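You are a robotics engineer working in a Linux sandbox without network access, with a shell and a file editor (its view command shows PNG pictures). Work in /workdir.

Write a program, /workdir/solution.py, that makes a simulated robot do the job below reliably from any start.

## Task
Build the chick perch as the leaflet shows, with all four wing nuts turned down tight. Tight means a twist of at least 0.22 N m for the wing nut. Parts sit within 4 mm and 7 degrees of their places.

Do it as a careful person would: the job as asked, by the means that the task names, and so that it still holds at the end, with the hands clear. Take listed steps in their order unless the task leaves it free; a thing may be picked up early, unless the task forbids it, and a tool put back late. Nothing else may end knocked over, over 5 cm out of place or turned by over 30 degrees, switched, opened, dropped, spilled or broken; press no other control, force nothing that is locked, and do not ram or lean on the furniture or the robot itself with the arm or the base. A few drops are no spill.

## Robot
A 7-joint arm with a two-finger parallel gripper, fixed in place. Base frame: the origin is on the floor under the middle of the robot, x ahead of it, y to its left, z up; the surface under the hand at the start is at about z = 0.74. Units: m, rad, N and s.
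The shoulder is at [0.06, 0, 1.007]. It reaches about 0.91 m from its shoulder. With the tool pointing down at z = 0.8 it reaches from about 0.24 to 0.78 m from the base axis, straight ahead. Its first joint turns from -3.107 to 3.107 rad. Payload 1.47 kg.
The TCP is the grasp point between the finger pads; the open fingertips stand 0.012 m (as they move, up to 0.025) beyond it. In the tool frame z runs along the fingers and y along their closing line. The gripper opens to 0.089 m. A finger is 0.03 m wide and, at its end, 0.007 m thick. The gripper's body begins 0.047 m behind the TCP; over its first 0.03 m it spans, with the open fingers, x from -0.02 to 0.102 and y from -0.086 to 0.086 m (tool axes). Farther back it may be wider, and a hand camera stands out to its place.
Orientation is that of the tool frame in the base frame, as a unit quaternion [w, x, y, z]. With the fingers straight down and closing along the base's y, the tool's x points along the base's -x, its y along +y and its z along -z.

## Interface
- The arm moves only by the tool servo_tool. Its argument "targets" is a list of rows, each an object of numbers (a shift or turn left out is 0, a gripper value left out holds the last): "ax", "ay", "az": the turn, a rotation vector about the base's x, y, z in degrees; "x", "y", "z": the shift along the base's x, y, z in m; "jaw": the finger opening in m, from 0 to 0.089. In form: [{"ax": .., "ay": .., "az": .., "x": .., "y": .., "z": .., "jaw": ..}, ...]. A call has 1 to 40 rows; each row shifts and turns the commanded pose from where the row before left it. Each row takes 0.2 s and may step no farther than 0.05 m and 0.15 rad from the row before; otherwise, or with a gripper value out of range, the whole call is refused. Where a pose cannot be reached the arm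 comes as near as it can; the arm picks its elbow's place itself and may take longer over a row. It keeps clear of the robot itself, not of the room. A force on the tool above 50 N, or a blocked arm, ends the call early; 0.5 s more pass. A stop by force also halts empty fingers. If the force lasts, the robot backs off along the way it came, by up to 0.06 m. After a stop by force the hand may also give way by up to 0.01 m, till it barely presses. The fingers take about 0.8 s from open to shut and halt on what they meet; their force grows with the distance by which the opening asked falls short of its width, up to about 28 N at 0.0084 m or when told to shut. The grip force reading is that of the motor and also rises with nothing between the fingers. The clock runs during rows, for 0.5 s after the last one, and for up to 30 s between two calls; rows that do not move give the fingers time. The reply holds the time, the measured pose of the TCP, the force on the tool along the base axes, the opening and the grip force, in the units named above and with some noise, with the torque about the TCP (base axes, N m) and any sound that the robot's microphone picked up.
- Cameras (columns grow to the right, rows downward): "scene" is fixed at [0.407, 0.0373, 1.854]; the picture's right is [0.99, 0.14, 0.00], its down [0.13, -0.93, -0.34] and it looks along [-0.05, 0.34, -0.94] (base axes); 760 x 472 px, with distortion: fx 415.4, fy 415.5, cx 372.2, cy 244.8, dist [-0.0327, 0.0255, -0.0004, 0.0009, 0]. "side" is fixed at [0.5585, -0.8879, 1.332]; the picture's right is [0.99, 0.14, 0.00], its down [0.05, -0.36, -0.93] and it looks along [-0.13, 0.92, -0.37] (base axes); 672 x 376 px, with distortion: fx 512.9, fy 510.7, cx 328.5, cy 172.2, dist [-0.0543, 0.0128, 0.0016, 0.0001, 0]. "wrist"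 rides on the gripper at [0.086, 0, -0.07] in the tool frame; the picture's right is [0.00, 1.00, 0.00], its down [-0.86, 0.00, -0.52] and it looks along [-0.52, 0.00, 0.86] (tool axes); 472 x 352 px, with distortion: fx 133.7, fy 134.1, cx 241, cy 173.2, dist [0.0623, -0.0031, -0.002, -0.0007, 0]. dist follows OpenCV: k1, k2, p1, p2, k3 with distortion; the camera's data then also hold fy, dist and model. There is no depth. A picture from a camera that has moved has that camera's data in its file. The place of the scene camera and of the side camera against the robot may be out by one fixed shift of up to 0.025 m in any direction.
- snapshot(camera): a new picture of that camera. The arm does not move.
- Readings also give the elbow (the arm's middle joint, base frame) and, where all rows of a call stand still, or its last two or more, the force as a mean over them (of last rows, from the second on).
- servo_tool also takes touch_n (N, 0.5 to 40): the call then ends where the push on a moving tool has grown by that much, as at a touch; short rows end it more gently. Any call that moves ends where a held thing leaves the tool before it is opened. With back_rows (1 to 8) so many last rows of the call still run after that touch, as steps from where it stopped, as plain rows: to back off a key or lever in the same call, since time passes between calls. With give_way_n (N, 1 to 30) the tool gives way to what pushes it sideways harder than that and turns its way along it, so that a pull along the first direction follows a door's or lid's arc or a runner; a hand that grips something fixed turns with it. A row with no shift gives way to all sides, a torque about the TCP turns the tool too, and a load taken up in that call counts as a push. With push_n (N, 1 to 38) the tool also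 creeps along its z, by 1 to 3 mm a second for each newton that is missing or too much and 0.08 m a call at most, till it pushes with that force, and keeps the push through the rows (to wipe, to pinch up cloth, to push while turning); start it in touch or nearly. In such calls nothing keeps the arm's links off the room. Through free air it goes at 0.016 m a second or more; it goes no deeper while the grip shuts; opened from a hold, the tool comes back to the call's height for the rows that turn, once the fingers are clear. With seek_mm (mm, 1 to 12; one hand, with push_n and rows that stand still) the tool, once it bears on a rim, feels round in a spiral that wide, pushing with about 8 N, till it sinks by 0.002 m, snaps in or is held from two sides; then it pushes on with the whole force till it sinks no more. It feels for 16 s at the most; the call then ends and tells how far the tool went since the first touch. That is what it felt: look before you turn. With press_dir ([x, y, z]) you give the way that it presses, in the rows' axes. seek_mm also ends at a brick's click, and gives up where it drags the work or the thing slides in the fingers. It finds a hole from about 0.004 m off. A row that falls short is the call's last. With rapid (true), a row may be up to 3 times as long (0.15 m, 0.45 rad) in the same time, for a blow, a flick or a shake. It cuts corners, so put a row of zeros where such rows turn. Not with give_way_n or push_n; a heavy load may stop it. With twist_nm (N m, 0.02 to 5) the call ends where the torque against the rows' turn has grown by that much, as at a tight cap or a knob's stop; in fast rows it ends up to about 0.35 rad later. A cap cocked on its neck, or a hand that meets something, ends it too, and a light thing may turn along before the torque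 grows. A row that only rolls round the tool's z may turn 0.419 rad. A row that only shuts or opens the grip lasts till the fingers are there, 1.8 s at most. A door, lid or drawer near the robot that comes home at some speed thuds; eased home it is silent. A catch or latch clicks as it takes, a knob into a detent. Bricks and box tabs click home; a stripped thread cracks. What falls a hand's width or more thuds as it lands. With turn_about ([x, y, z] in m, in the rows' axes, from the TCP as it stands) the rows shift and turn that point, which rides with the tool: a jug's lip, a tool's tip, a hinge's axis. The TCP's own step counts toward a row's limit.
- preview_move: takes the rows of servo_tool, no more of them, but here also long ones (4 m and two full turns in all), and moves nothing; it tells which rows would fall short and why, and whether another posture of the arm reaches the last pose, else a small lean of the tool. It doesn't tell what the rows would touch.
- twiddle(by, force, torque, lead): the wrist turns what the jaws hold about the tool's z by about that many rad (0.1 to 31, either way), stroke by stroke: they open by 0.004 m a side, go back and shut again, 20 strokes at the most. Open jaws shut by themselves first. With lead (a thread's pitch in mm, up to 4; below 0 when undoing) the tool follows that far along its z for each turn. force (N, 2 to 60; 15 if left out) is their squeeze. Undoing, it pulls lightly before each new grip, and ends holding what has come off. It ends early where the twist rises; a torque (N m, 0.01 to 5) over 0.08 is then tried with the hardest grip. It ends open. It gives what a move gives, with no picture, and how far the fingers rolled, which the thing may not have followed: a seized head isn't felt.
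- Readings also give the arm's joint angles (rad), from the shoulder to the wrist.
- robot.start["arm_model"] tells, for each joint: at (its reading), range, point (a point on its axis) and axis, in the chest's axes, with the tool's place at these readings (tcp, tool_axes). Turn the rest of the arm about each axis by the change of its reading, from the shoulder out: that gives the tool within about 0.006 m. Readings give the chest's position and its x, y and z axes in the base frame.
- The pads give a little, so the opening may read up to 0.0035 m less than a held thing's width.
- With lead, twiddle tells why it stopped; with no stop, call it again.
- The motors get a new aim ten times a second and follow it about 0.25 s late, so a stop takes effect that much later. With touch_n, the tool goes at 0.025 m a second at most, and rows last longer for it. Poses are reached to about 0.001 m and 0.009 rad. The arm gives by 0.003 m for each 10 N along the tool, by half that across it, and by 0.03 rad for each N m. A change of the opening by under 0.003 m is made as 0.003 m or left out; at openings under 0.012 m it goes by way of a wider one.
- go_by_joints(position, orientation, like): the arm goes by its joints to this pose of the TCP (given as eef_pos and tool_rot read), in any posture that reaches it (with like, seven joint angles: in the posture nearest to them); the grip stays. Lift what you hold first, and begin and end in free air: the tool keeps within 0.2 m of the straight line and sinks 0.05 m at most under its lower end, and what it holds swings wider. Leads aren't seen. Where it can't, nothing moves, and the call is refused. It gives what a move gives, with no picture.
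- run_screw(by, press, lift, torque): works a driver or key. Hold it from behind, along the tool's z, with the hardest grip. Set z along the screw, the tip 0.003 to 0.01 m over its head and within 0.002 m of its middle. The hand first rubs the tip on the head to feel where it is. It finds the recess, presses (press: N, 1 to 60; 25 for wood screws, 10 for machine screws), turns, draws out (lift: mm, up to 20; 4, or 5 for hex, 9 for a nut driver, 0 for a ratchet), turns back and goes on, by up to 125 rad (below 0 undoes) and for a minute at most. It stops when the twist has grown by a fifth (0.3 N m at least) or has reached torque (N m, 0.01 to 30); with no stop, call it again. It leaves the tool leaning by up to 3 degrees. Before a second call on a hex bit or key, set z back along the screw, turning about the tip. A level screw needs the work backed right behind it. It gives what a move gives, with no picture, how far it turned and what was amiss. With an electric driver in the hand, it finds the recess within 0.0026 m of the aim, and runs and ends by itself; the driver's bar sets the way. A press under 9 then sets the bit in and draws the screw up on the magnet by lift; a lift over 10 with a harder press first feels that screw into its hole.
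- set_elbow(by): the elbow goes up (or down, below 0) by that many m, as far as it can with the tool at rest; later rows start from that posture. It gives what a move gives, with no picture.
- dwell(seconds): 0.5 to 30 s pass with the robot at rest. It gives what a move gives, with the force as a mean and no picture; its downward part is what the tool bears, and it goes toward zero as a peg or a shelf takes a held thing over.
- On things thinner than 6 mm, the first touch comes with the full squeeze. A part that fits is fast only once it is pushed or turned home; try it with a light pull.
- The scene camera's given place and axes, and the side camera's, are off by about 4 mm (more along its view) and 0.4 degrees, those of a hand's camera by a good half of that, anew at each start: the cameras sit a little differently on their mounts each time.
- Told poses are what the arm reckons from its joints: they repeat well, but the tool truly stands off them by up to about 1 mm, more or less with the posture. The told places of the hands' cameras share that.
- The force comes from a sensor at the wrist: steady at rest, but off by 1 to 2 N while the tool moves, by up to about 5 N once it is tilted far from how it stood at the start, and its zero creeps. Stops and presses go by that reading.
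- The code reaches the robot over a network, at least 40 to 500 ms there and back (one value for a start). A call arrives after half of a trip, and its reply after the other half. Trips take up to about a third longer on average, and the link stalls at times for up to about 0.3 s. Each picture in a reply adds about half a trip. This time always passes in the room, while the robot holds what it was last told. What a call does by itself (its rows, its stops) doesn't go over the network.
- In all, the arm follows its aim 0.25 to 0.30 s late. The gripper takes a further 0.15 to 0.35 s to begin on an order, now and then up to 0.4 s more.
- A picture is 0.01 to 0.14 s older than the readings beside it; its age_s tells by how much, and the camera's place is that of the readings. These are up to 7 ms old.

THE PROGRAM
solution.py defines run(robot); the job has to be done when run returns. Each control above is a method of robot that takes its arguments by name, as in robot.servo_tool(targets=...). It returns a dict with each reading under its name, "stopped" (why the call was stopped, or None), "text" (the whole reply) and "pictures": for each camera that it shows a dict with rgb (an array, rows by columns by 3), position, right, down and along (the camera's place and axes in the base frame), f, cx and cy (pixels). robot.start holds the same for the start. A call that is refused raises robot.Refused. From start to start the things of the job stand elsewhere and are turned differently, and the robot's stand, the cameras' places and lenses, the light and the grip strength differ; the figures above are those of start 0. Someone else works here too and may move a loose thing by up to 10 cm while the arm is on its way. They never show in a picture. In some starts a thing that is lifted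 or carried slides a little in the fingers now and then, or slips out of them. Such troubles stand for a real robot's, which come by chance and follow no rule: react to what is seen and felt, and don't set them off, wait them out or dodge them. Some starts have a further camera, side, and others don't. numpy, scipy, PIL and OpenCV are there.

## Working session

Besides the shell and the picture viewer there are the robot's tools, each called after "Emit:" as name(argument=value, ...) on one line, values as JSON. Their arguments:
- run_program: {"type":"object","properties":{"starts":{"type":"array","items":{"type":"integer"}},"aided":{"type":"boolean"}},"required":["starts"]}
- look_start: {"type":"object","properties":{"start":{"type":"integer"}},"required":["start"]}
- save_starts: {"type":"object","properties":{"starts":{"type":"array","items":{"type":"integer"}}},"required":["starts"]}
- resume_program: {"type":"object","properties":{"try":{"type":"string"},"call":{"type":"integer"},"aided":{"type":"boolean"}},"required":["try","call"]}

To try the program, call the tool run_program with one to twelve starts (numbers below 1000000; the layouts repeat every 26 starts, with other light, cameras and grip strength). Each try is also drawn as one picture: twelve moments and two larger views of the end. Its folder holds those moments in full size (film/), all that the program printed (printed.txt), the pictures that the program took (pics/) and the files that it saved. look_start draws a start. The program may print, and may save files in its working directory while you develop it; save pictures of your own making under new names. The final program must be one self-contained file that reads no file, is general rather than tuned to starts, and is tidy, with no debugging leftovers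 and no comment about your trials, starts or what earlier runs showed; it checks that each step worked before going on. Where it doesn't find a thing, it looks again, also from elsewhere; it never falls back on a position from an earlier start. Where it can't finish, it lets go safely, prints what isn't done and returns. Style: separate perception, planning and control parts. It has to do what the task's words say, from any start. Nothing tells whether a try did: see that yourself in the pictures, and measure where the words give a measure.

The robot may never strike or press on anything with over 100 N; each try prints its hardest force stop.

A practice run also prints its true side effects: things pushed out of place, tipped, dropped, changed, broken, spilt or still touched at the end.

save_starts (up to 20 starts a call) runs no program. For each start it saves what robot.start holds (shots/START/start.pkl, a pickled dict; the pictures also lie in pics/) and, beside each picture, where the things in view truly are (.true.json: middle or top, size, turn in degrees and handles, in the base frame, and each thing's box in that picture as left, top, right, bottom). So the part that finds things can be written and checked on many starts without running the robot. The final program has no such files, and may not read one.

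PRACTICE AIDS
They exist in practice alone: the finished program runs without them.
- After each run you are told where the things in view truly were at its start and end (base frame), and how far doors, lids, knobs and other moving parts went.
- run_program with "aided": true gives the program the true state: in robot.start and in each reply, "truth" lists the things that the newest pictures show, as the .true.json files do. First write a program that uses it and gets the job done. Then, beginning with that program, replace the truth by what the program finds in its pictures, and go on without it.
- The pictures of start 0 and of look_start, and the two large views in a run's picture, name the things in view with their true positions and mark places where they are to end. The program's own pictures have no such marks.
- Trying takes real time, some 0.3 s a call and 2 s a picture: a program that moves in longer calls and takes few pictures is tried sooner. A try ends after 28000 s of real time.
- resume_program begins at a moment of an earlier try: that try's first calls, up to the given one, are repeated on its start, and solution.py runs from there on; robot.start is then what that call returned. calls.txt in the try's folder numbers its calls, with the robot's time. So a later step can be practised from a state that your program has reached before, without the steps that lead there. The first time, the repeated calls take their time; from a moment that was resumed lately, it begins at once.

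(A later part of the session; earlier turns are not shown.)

View /workdir/v/g0.png

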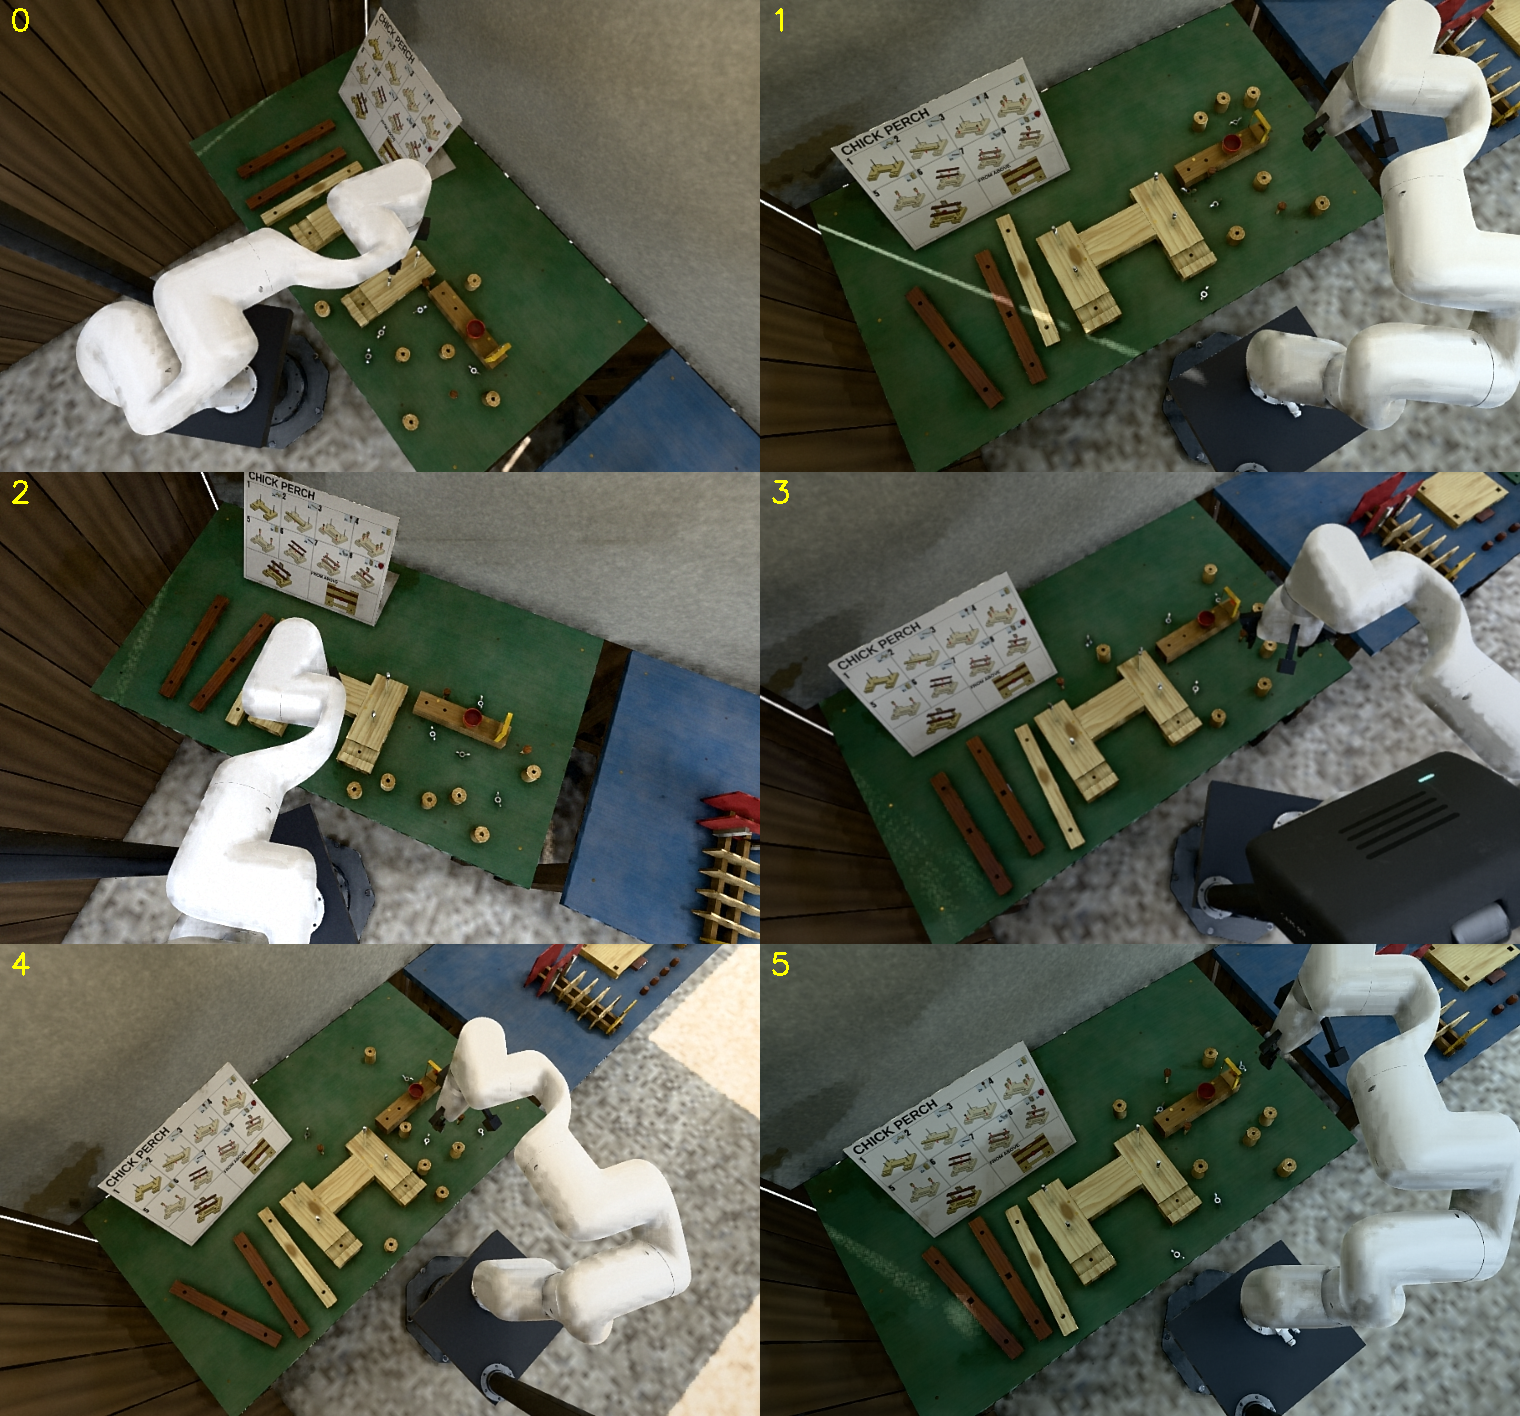

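View /workdir/v/g6.png

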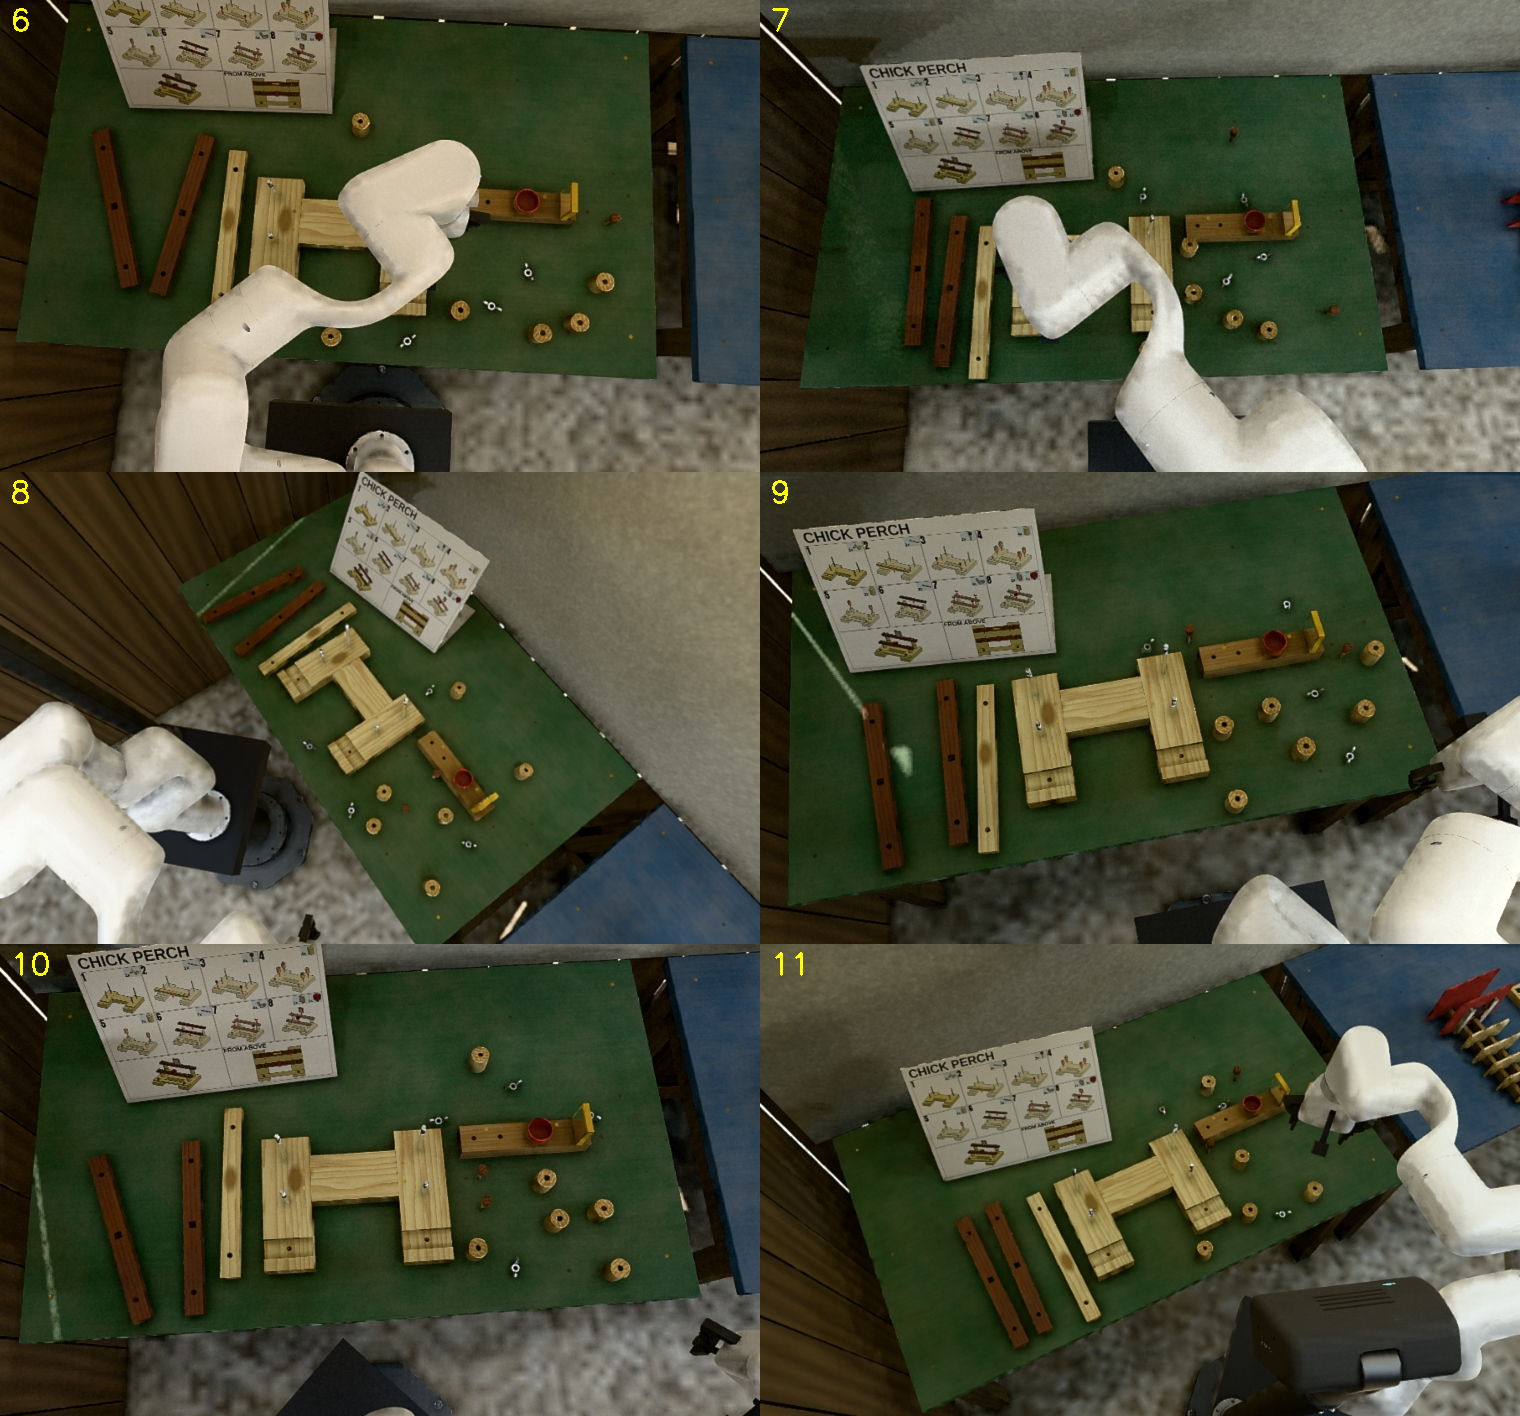

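View /workdir/v/g12.png

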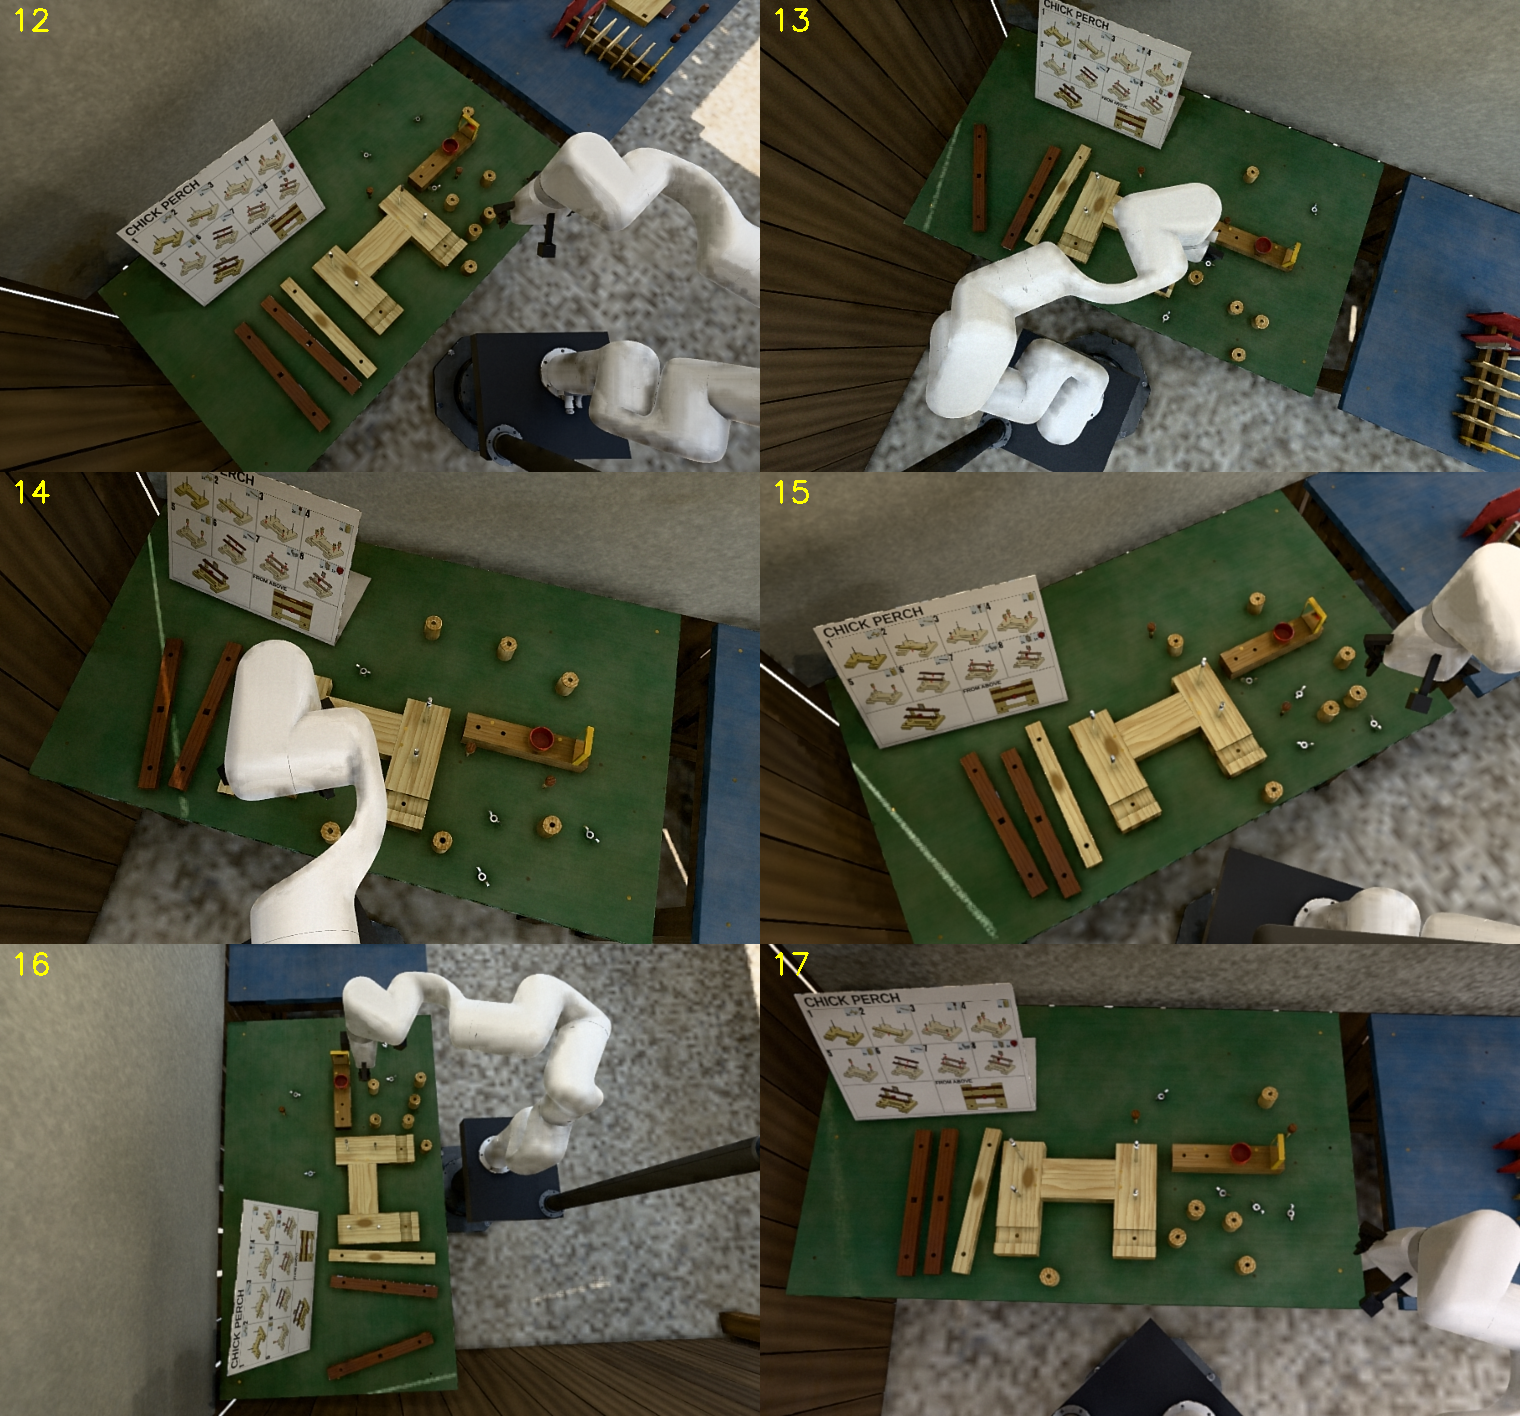

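View /workdir/v/g18.png

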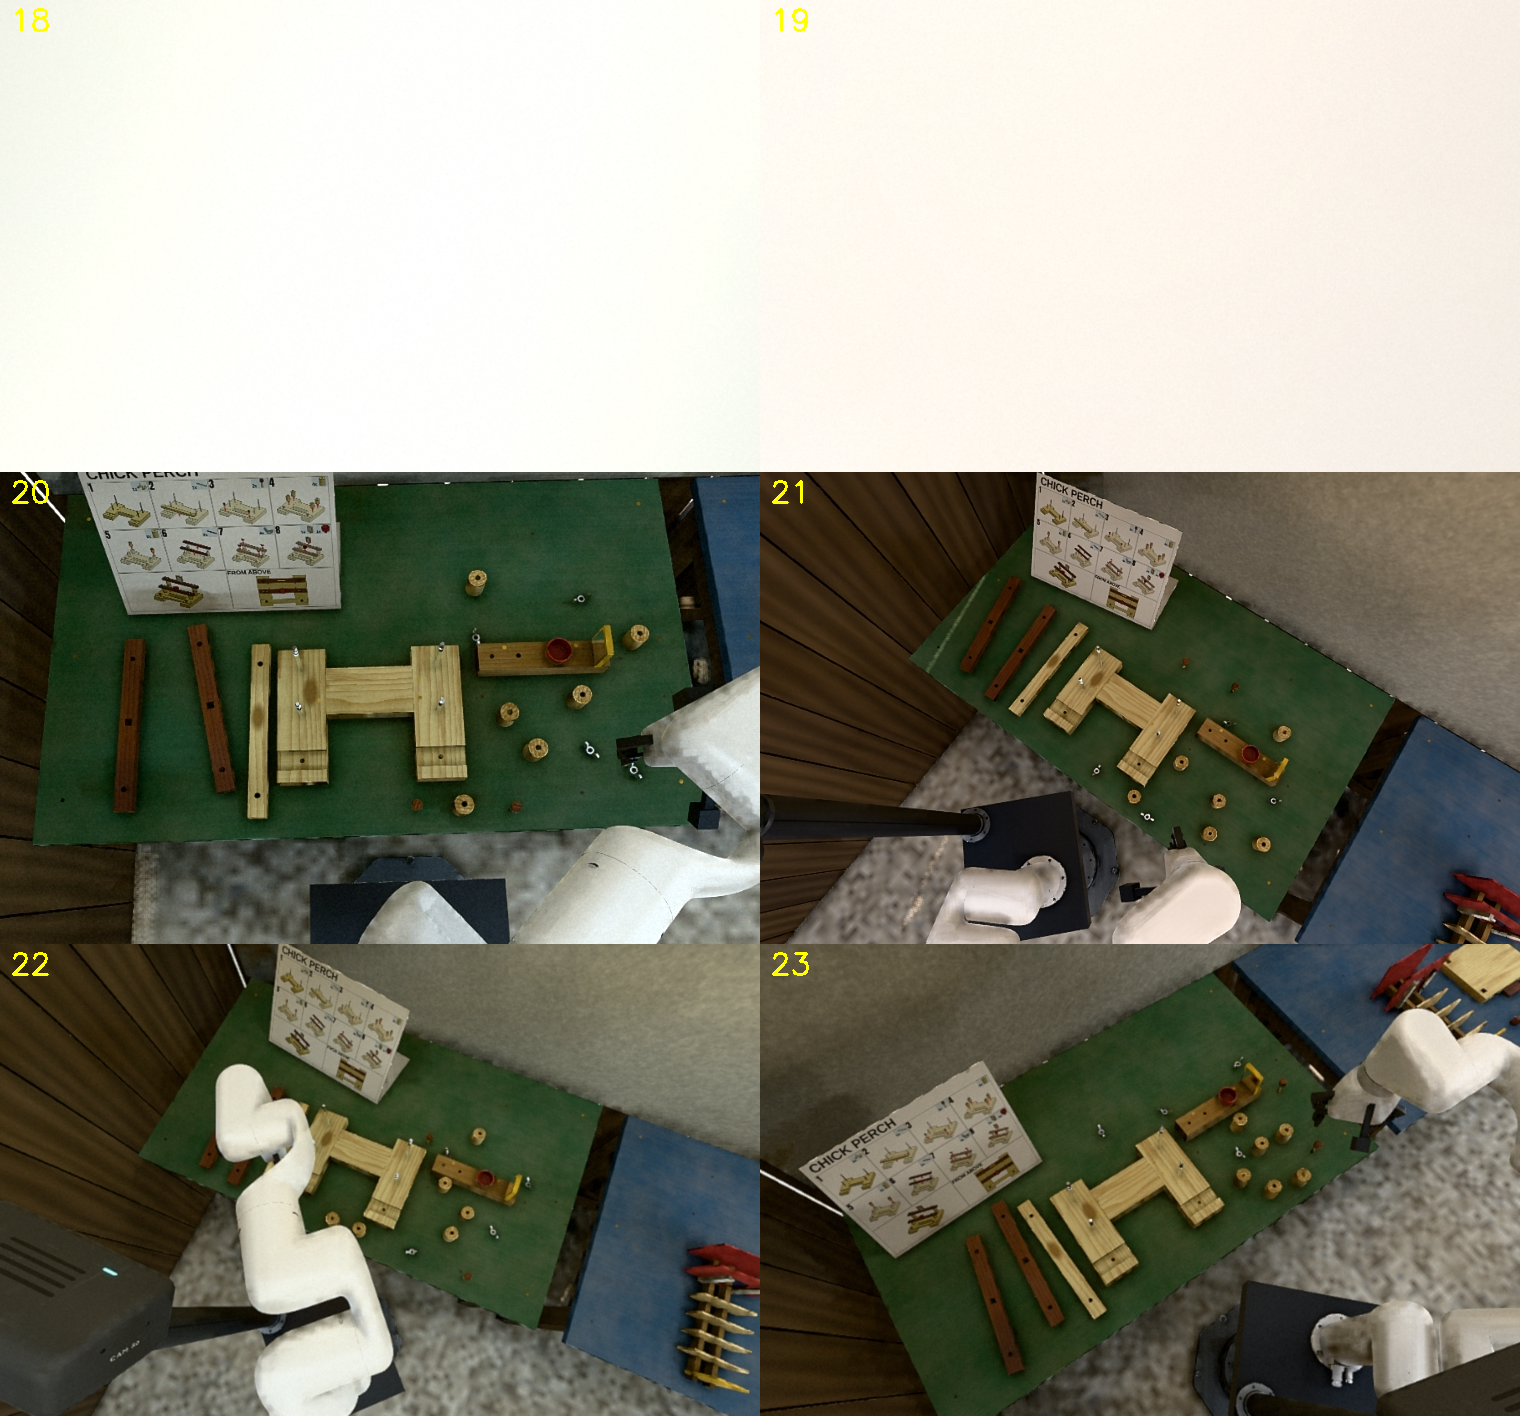

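Emit:
look_start(start=10)

```text
clock: 0.0
eef_pos: [0.4618, -0.2109, 1.0509]
tool_rot: [0.0, -0.001, 1.0, 0.0]
contact_force: [0.0, 0.0, 0.0]
wrist_torque: [0.0, 0.0, 0.0]
finger_gap: 0.0889
gripper_force: 0.0
joint angles: [-0.52, -0.089, 0.035, 1.899, 0.003, 1.33, 2.655]
elbow: [0.084, -0.0118, 1.303]
chest position: [0.0002, -0.0, 1.0069]
chest axes: [[1.0, 0.0, 0.0], [0.0, 1.0, 0.0], [0.0, 0.0, 1.0]]
pictures: runs/003_start10/pics/000_scene.png, runs/003_start10/pics/000_wrist.png, runs/003_start10/pics/000_side.png
```

View /workdir/runs/003_start10/pics/000_scene.png

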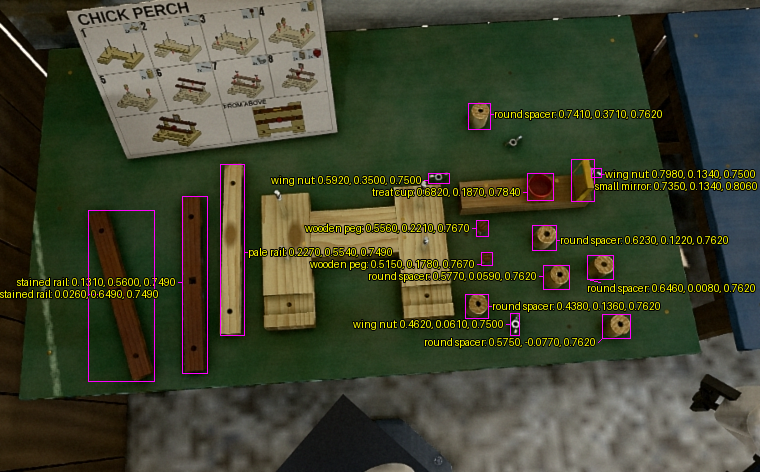

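```bash
cd /workdir; python3 -c "
import pickle,cv2,numpy as np
ims=[]
for s in range(26):
    d=pickle.load(open(f'shots/{s}/start.pkl','rb'))
    im=d['pictures']['wrist']['rgb'][:,:,::-1].copy()
    cv2.putText(im,str(s),(10,30),0,1,(0,255,255),2)
    ims.append(cv2.resize(im,None,fx=0.6,fy=0.6,interpolation=cv2.INTER_AREA))
    print(s, d['pictures']['scene']['rgb'].mean().round(), d['pictures']['wrist']['f'],d['pictures']['wrist']['cx'],d['pictures']['wrist']['cy'],d['pictures']['wrist']['dist'], d['joint angles'])
ims+= [ims[0]*0]*4
cv2.imwrite('v/a.png',np.vstack([np.hstack(ims[i:i+6]) for i in range(0,30,6)]))
"; ls -R runs
```

```text
0 82.0 133.7 241.0 173.2 [ 0.0623 -0.0031 -0.002  -0.0007  0.    ] [0.712, 0.03, 0.031, 1.796, -0.002, 1.312, -2.398]
1 83.0 133.7 241.0 173.2 [ 0.0623 -0.0031 -0.002  -0.0007  0.    ] [-0.689, -0.223, 0.058, 1.941, 0.014, 1.424, 2.506]
2 89.0 133.7 241.0 173.2 [ 0.0623 -0.0031 -0.002  -0.0007  0.    ] [0.988, -0.26, 0.054, 2.211, 0.012, 1.192, -2.107]
3 70.0 133.7 241.0 173.2 [ 0.0623 -0.0031 -0.002  -0.0007  0.    ] [1.098, -0.494, -0.452, 2.149, -0.209, 1.447, -2.421]
4 105.0 133.7 241.0 173.2 [ 0.0623 -0.0031 -0.002  -0.0007  0.    ] [-0.723, -0.257, 0.302, 2.098, 0.079, 1.29, 2.69]
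5 79.0 133.7 241.0 173.2 [ 0.0623 -0.0031 -0.002  -0.0007  0.    ] [-0.606, -0.068, 0.04, 1.775, 0.002, 1.435, 2.574]
6 67.0 133.7 241.0 173.2 [ 0.0623 -0.0031 -0.002  -0.0007  0.    ] [1.375, 1.082, -2.068, 2.075, 0.899, 1.712, 2.265]
7 77.0 133.7 241.0 173.2 [ 0.0623 -0.0031 -0.002  -0.0007  0.    ] [0.808, -0.227, -0.18, 2.082, -0.042, 1.285, -2.498]
8 83.0 133.7 241.0 173.2 [ 0.0623 -0.0031 -0.002  -0.0007  0.    ] [-0.714, -0.234, 0.14, 2.059, 0.033, 1.314, 2.557]
9 66.0 133.7 241.0 173.2 [ 0.0623 -0.0031 -0.002  -0.0007  0.    ] [-0.929, -0.49, -0.016, 2.396, -0.009, 1.234, 2.201]
10 59.0 133.7 241.0 173.2 [ 0.0623 -0.0031 -0.002  -0.0007  0.    ] [-0.52, -0.089, 0.035, 1.899, 0.003, 1.33, 2.655]
11 67.0 133.7 241.0 173.2 [ 0.0623 -0.0031 -0.002  -0.0007  0.    ] [1.133, -0.204, -0.604, 2.002, -0.119, 1.309, -2.573]
12 76.0 133.7 241.0 173.2 [ 0.0623 -0.0031 -0.002  -0.0007  0.    ] [1.141, -0.525, -0.552, 2.335, -0.278, 1.276, -2.405]
13 78.0 133.7 241.0 173.2 [ 0.0623 -0.0031 -0.002  -0.0007  0.    ] [-1.705, -0.766, 1.031, 1.951, 0.639, 1.634, 2.36]
14 67.0 133.7 241.0 173.2 [ 0.0623 -0.0031 -0.002  -0.0007  0.    ] [1.222, -0.311, 0.002, 2.075, 0.002, 1.377, -1.918]
15 77.0 133.7 241.0 173.2 [ 0.0623 -0.0031 -0.002  -0.0007  0.    ] [1.478, -0.689, -0.93, 1.983, -0.534, 1.611, -2.492]
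16 92.0 133.7 241.0 173.2 [ 0.0623 -0.0031 -0.002  -0.0007  0.    ] [-0.34, 0.014, -0.122, 1.936, 0.002, 1.19, 2.679]
17 72.0 133.7 241.0 173.2 [ 0.0623 -0.0031 -0.002  -0.0007  0.    ] [1.503, -0.66, -1.206, 2.079, -0.625, 1.375, -2.621]
18 252.0 133.7 241.0 173.2 [ 0.0623 -0.0031 -0.002  -0.0007  0.    ] [1.093, -0.464, 0.028, 2.276, 0.016, 1.328, -2.025]
19 245.0 133.7 241.0 173.2 [ 0.0623 -0.0031 -0.002  -0.0007  0.    ] [-1.691, -0.759, 1.016, 1.885, 0.63, 1.695, 2.4]
20 71.0 133.7 241.0 173.2 [ 0.0623 -0.0031 -0.002  -0.0007  0.    ] [-0.836, -0.311, 0.007, 2.072, 0.002, 1.381, 2.311]
21 68.0 133.7 241.0 173.2 [ 0.0623 -0.0031 -0.002  -0.0007  0.    ] [1.306, -0.934, -0.77, 2.114, -0.606, 1.759, -2.487]
22 82.0 133.7 241.0 173.2 [ 0.0623 -0.0031 -0.002  -0.0007  0.    ] [1.494, 0.04, 0.017, 1.854, -0.002, 1.248, -1.628]
23 72.0 133.7 241.0 173.2 [ 0.0623 -0.0031 -0.002  -0.0007  0.    ] [1.618, -0.604, -1.038, 2.096, -0.52, 1.407, -2.377]
24 252.0 133.7 241.0 173.2 [ 0.0623 -0.0031 -0.002  -0.0007  0.    ] [-1.665, -0.819, 1.072, 2.056, 0.696, 1.562, 2.363]
25 92.0 133.7 241.0 173.2 [ 0.0623 -0.0031 -0.002  -0.0007  0.    ] [0.618, 0.038, 0.08, 1.913, -0.003, 1.19, -2.442]
runs:
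003_start10

runs/003_start10:
pics

runs/003_start10/pics:
000_scene.json
000_scene.png
000_side.json
000_side.png
000_wrist.json
000_wrist.png
```

View /workdir/v/a.png

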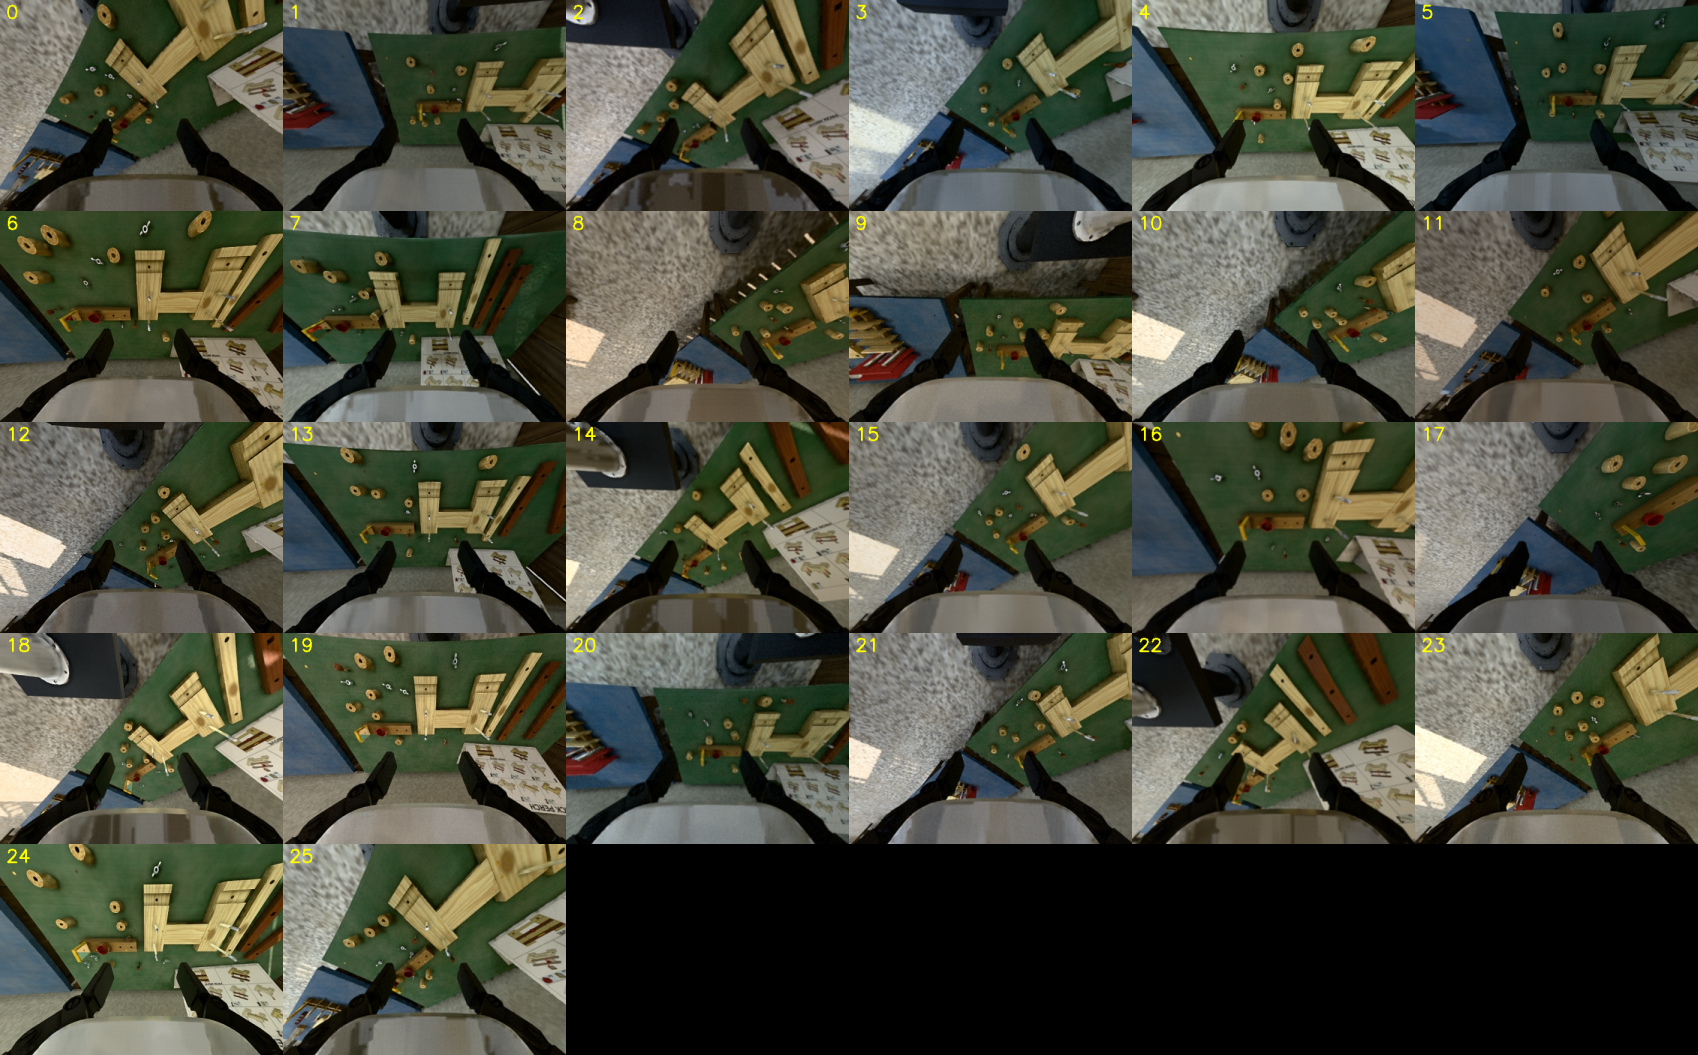

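```bash
mkdir -p /workdir/dev; cd /workdir; cat > dev/util.py <<'E'
import pickle,cv2,json,numpy as np,glob,os
def load(s): return pickle.load(open(f'/workdir/shots/{s}/start.pkl','rb'))
def truth(s):
    th={}
    for c in ('scene','side','wrist'):
        for t in json.load(open(f'/workdir/shots/{s}/pics/000_{c}.true.json'))['things']:
            th[(t['name'],tuple(t['centre']))]=t
    return list(th.values())
def loadpic(path):
    p=json.load(open(path.replace('.png','.json')))
    p['rgb']=cv2.imread(path)[:,:,::-1].copy()
    for k in ('position','right','down','along','dist'): p[k]=np.array(p[k],float)
    return p
def proj(p,X):
    X=np.asarray(X,float)-p['position']
    z=X@p['along']; x=X@p['right']/z; y=X@p['down']/z
    k1,k2,p1,p2,k3=p['dist']; r2=x*x+y*y
    g=1+k1*r2+k2*r2*r2+k3*r2**3
    xd=x*g+2*p1*x*y+p2*(r2+2*x*x); yd=y*g+p1*(r2+2*y*y)+2*p2*x*y
    return np.stack([p['f']*xd+p['cx'],p['fy']*yd+p['cy']],-1)
def ray(p,uv):
    uv=np.asarray(uv,float).reshape(-1,1,2)
    K=np.array([[p['f'],0,p['cx']],[0,p['fy'],p['cy']],[0,0,1]])
    n=cv2.undistortPointsIter(uv,K,np.array(p['dist'],float),None,None,(3,50,1e-9)).reshape(-1,2)
    d=n[:,:1]*p['right']+n[:,1:]*p['down']+p['along']
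    return d/np.linalg.norm(d,axis=1,keepdims=True)
def onz(p,uv,z):
    d=ray(p,uv); return p['position']+d*((z-p['position'][2])/d[:,2:3])
def ortho(p,z,x0,x1,y0,y1,res):
    xs=np.arange(x1,x0,-res); ys=np.arange(y1,y0,-res)
    X,Y=np.meshgrid(xs,ys,indexing='ij')
    uv=proj(p,np.stack([X,Y,np.full_like(X,z)],-1)).astype(np.float32)
    return cv2.remap(p['rgb'],uv[...,0],uv[...,1],cv2.INTER_CUBIC)
def save(name,rgb,s=1):
    if s!=1: rgb=cv2.resize(rgb,None,fx=s,fy=s,interpolation=cv2.INTER_CUBIC)
    cv2.imwrite('/workdir/v/'+name+'.png',rgb[:,:,::-1])
E
cd dev; python3 - <<'E'
from util import *
d=load(7); p=d['pictures']['scene']
# leaflet corners, start 7
print(onz(p,[[152,190],[333,179]],0.74))
s=d['pictures']['side']
save('a',s['rgb'],2)
save('b',ortho(p,0.74,0.15,1.0,-0.6,0.9,0.001))
print(truth(7)[:3])
E
```

```text
[[0.68852845 0.63605426 0.74      ]
 [0.70101135 0.20841663 0.74      ]]
[{'name': 'pale rail', 'centre': [0.419, 0.439, 0.749], 'size': [0.33, 0.034, 0.019], 'yaw': -1.0, 'tilt': 0, 'foot_top_z': [0.74, 0.759], 'box': [296, 45, 364, 190]}, {'name': 'stained rail', 'centre': [0.446, 0.51, 0.749], 'size': [0.33, 0.034, 0.019], 'yaw': -3.0, 'tilt': 0, 'foot_top_z': [0.74, 0.759], 'box': [314, 62, 400, 197]}, {'name': 'stained rail', 'centre': [0.491, 0.583, 0.749], 'size': [0.33, 0.034, 0.019], 'yaw': -179.0, 'tilt': 0, 'foot_top_z': [0.74, 0.759], 'box': [335, 90, 419, 208]}]
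```

View /workdir/v/a.png

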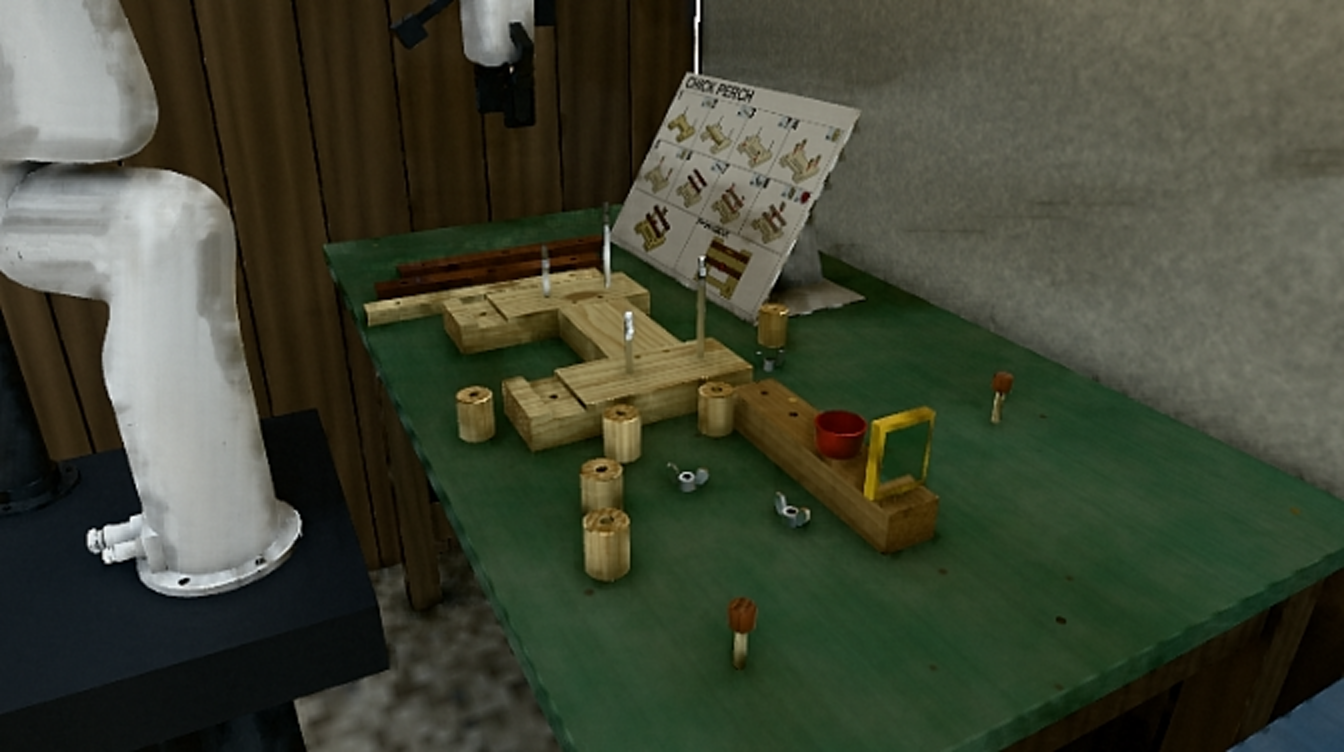

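```bash
cd /workdir/dev; cat >> util.py <<'E'
def tri(obs):
    A=np.zeros((3,3));b=np.zeros(3)
    for p,uv in obs:
        d=ray(p,uv)[0]; M=np.eye(3)-np.outer(d,d); A+=M; b+=M@p['position']
    X=np.linalg.solve(A,b)
    return X,[float(np.linalg.norm(proj(p,X)-uv)) for p,uv in obs]
E
python3 - <<'E'
from util import *
d=load(7); p=d['pictures']['scene'];s=d['pictures']['side']
print(tri([(p,(101,66)),(s,(687/2,73/2))]))
print(tri([(p,(320,53)),(s,(860/2,110/2))]))
print(tri([(p,(333,179)),(s,(755/2,323/2))]))
E
cat > /workdir/solution.py <<'E'
import numpy as np, time, pickle
from scipy.spatial.transform import Rotation as Rot
def R_of(q): return Rot.from_quat([q[1],q[2],q[3],q[0]]).as_matrix()
class A:
    def __init__(s,robot): s.r=robot; s.last=robot.start; s.p=np.array(s.last['eef_pos']); s.R=R_of(s.last['tool_rot'])
    def move(s,p,R=None,jaw=None,**kw):
        R=s.R if R is None else R
        p=np.array(p,float); d=p-s.p; w=Rot.from_matrix(R@s.R.T).as_rotvec()
        n=int(max(1,np.ceil(np.linalg.norm(d)/0.04),np.ceil(np.linalg.norm(w)/0.14)))
        row=dict(x=d[0]/n,y=d[1]/n,z=d[2]/n,ax=np.degrees(w[0])/n,ay=np.degrees(w[1])/n,az=np.degrees(w[2])/n)
        if jaw is not None: row['jaw']=jaw
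        t=time.time()
        s.last=s.r.servo_tool(targets=[row]*n,**kw)
        print('dt',time.time()-t,'want',p.round(4),list(s.last['pictures'])); print(s.last['text'])
        s.p=np.array(s.last['eef_pos']); s.R=R_of(s.last['tool_rot'])
        return s.last
def run(robot):
    a=A(robot)
    print([m for m in dir(robot) if not m.startswith('_')])
    R0=np.diag([-1.,1,-1])
    BL=np.array([0.6885,0.636,0.74]);BR=np.array([0.701,0.208,0.74]);up=np.array([0.15,0.004,0.26])
    n=np.array([-0.866,-0.025,0.5])
    Rt=Rot.from_euler('y',-35,degrees=True).as_matrix()@R0
    a.move([0.5,0.35,1.08],Rt)
    for v,us in ((0.76,(0.875,0.625,0.375,0.125)),(0.48,(0.125,0.375,0.625,0.875)),(0.3,(0.75,0.25))):
        for u in us:
            T=BL+(BR-BL)*u+up*v
            tcp=T+n*0.05-np.array([0.5,0,0.866])*0.03
            a.move(tcp,Rt)
            t=time.time(); r=robot.snapshot(camera='wrist'); print('snap',time.time()-t, list(r.keys()))
    a.move([0.5,0.35,1.08],Rt)
E
```

```text
(array([0.83564325, 0.63591001, 1.00543706]), [1.4097001713996251, 0.8328330563940246])
(array([0.84976755, 0.21162249, 1.00729852]), [0.07881482526186909, 0.04627416074660858])
(array([0.70205521, 0.20686048, 0.74514268]), [1.3623347906167835, 1.2297613397330636])
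```

```bash
cd /workdir; python3 - <<'E'
s=open('solution.py').read()
s=s.replace("-35,degrees","-15,degrees").replace("((0.76,(0.875,0.625,0.375,0.125)),(0.48,(0.125,0.375,0.625,0.875)),(0.3,(0.75,0.25)))","((0.86,(0.875,0.625,0.375,0.125)),(0.56,(0.125,0.375,0.625,0.875)))").replace("tcp=T+n*0.05-np.array([0.5,0,0.866])*0.03","tcp=T+n*0.035")
s=s.replace("    a.move([0.5,0.35,1.08],Rt)\nE","")
open('solution.py','w').write(s)
E
```

```text
(no output)
```

Emit:
run_program(starts=[7], aided=true)

```text
start 7: the program ran to its end; ended at 17 s after 18 calls; force stops 0; side effects: none; picture: runs/004_start7/film.png
truly, at the start (base frame, m): pale rail middle [0.419, 0.439, 0.749], turned -1.0 degrees; stained rail middle [0.446, 0.51, 0.749], turned -3.0 degrees; stained rail middle [0.491, 0.583, 0.749], turned -179.0 degrees; round spacer middle [0.417, -0.012, 0.762], turned -172.0 degrees; round spacer middle [0.335, -0.163, 0.762], turned 15.0 degrees; round spacer middle [0.36, -0.093, 0.762], turned 147.0 degrees; round spacer middle [0.521, -0.01, 0.762], turned -30.0 degrees; round spacer middle [0.692, 0.146, 0.762], turned -14.0 degrees; round spacer middle [0.302, 0.089, 0.762], turned -107.0 degrees; wooden peg middle [0.788, -0.128, 0.767], turned -32.0 degrees; wooden peg middle [0.371, -0.301, 0.767], turned -175.0 degrees; treat cup middle [0.565, -0.15, 0.784], turned -90.0 degrees; small mirror middle [0.565, -0.225, 0.806], turned 0.0 degrees; wing nut middle [0.498, -0.176, 0.75], turned -77.0 degrees; wing nut middle [0.634, -0.145, 0.75], turned 14.0 degrees; wing nut middle [0.649, 0.086, 0.75], turned 163.0 degrees
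truly, at the end (base frame, m): pale rail middle [0.419, 0.439, 0.749], turned -1.0 degrees; stained rail middle [0.446, 0.51, 0.749], turned -3.0 degrees; stained rail middle [0.491, 0.583, 0.749], turned -179.0 degrees; round spacer middle [0.417, -0.012, 0.762], turned -172.0 degrees; round spacer middle [0.335, -0.163, 0.762], turned 15.0 degrees; round spacer middle [0.36, -0.093, 0.762], turned 147.0 degrees; round spacer middle [0.521, -0.01, 0.762], turned -30.0 degrees; round spacer middle [0.692, 0.146, 0.762], turned -14.0 degrees; round spacer middle [0.302, 0.089, 0.762], turned -107.0 degrees; wooden peg middle [0.788, -0.128, 0.767], turned -32.0 degrees; wooden peg middle [0.371, -0.301, 0.767], turned -175.0 degrees; treat cup middle [0.565, -0.15, 0.784], turned -90.0 degrees; small mirror middle [0.565, -0.225, 0.806], turned 0.0 degrees; wing nut middle [0.498, -0.176, 0.75], turned -77.0 degrees; wing nut middle [0.634, -0.145, 0.75], turned 14.0 degrees; wing nut middle [0.649, 0.086, 0.75], turned 163.0 degrees
, 'text', 'taken', 'truth', 'pictures']
dt 0.210371732711792 want [0.7469 0.4769 0.9031] []
clock: 11.2
eef_pos: [0.7489, 0.2987, 0.9843]
tool_rot: [0.132, 0.0, 0.991, 0.001]
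contact_force: [-0.1, 0.0, 0.2]
wrist_torque: [-0.01, 0.0, 0.0]
finger_gap: 0.0888
gripper_force: 0.1
joint angles: [0.466, 1.11, -0.119, 0.353, -0.002, 1.436, -2.716]
elbow: [0.318, 0.123, 1.0899]
out of reach, approached as far as the arm can: row 1 (row 1: the arm is stretched; short by 0.024 m and 0.0 rad)
joints allow a turn about the tool's z of: [5.76, -0.349]
chest position: [-0.0001, -0.0001, 1.0071]
chest axes: [[1.0, 0.0, 0.0], [0.0, 1.0, 0.0], [0.0, 0.0, 1.0]]
snap 0.21538424491882324 ['stopped', 'text', 'taken', 'truth', 'pictures']
dt 0.23053455352783203 want [0.75   0.3699 0.9031] []
clock: 12.5
eef_pos: [0.748, 0.3164, 0.9634]
tool_rot: [0.133, 0.001, 0.991, 0.001]
contact_force: [0.2, -0.2, 0.0]
wrist_torque: [0.02, 0.03, 0.01]
finger_gap: 0.0888
gripper_force: 0.0
joint angles: [0.489, 1.133, -0.119, 0.377, -0.005, 1.391, -2.688]
elbow: [0.3172, 0.13, 1.084]
out of reach, approached as far as the arm can: row 1 (row 1: the arm is stretched; short by 0.009 m and 0.0 rad)
joints allow a turn about the tool's z of: [5.76, -0.349]
chest position: [-0.0001, -0.0001, 1.0071]
chest axes: [[1.0, 0.0, 0.0], [0.0, 1.0, 0.0], [0.0, 0.0, 1.0]]
snap 0.3320021629333496 ['stopped', 'text', 'taken', 'truth', 'pictures']
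dt 0.26163268089294434 want [0.7531 0.2629 0.9031] []
clock: 14.3
eef_pos: [0.7531, 0.2628, 0.9033]
tool_rot: [0.131, -0.001, 0.991, 0.002]
contact_force: [-0.1, 0.1, -0.3]
wrist_torque: [-0.02, -0.01, 0.0]
finger_gap: 0.0888
gripper_force: 0.1
joint angles: [0.436, 0.871, -0.087, 1.018, -0.033, 1.011, -2.74]
elbow: [0.296, 0.1051, 1.1561]
joints allow a turn about the tool's z of: [6.109, -0.349]
chest position: [-0.0001, -0.0001, 1.0071]
chest axes: [[1.0, -0.0001, 0.0], [0.0001, 1.0, 0.0], [0.0, 0.0, 1.0]]
snap 0.262042760848999 ['stopped', 'text', 'taken', 'truth', 'pictures']
dt 0.37856578826904297 want [0.5  0.35 1.08] []
clock: 17.1
eef_pos: [0.5002, 0.3501, 1.0794]
tool_rot: [0.132, 0.0, 0.991, 0.001]
contact_force: [0.3, -0.1, 0.3]
wrist_torque: [0.01, 0.07, 0.01]
finger_gap: 0.0888
gripper_force: 0.1
joint angles: [0.73, 0.122, 0.01, 1.637, -0.192, 1.189, -2.347]
elbow: [0.1249, 0.0589, 1.291]
joints allow a turn about the tool's z of: [5.411, -0.698]
chest position: [-0.0001, -0.0001, 1.0071]
chest axes: [[1.0, 0.0, 0.0], [0.0, 1.0, 0.0], [0.0, 0.0, 1.0]]
```

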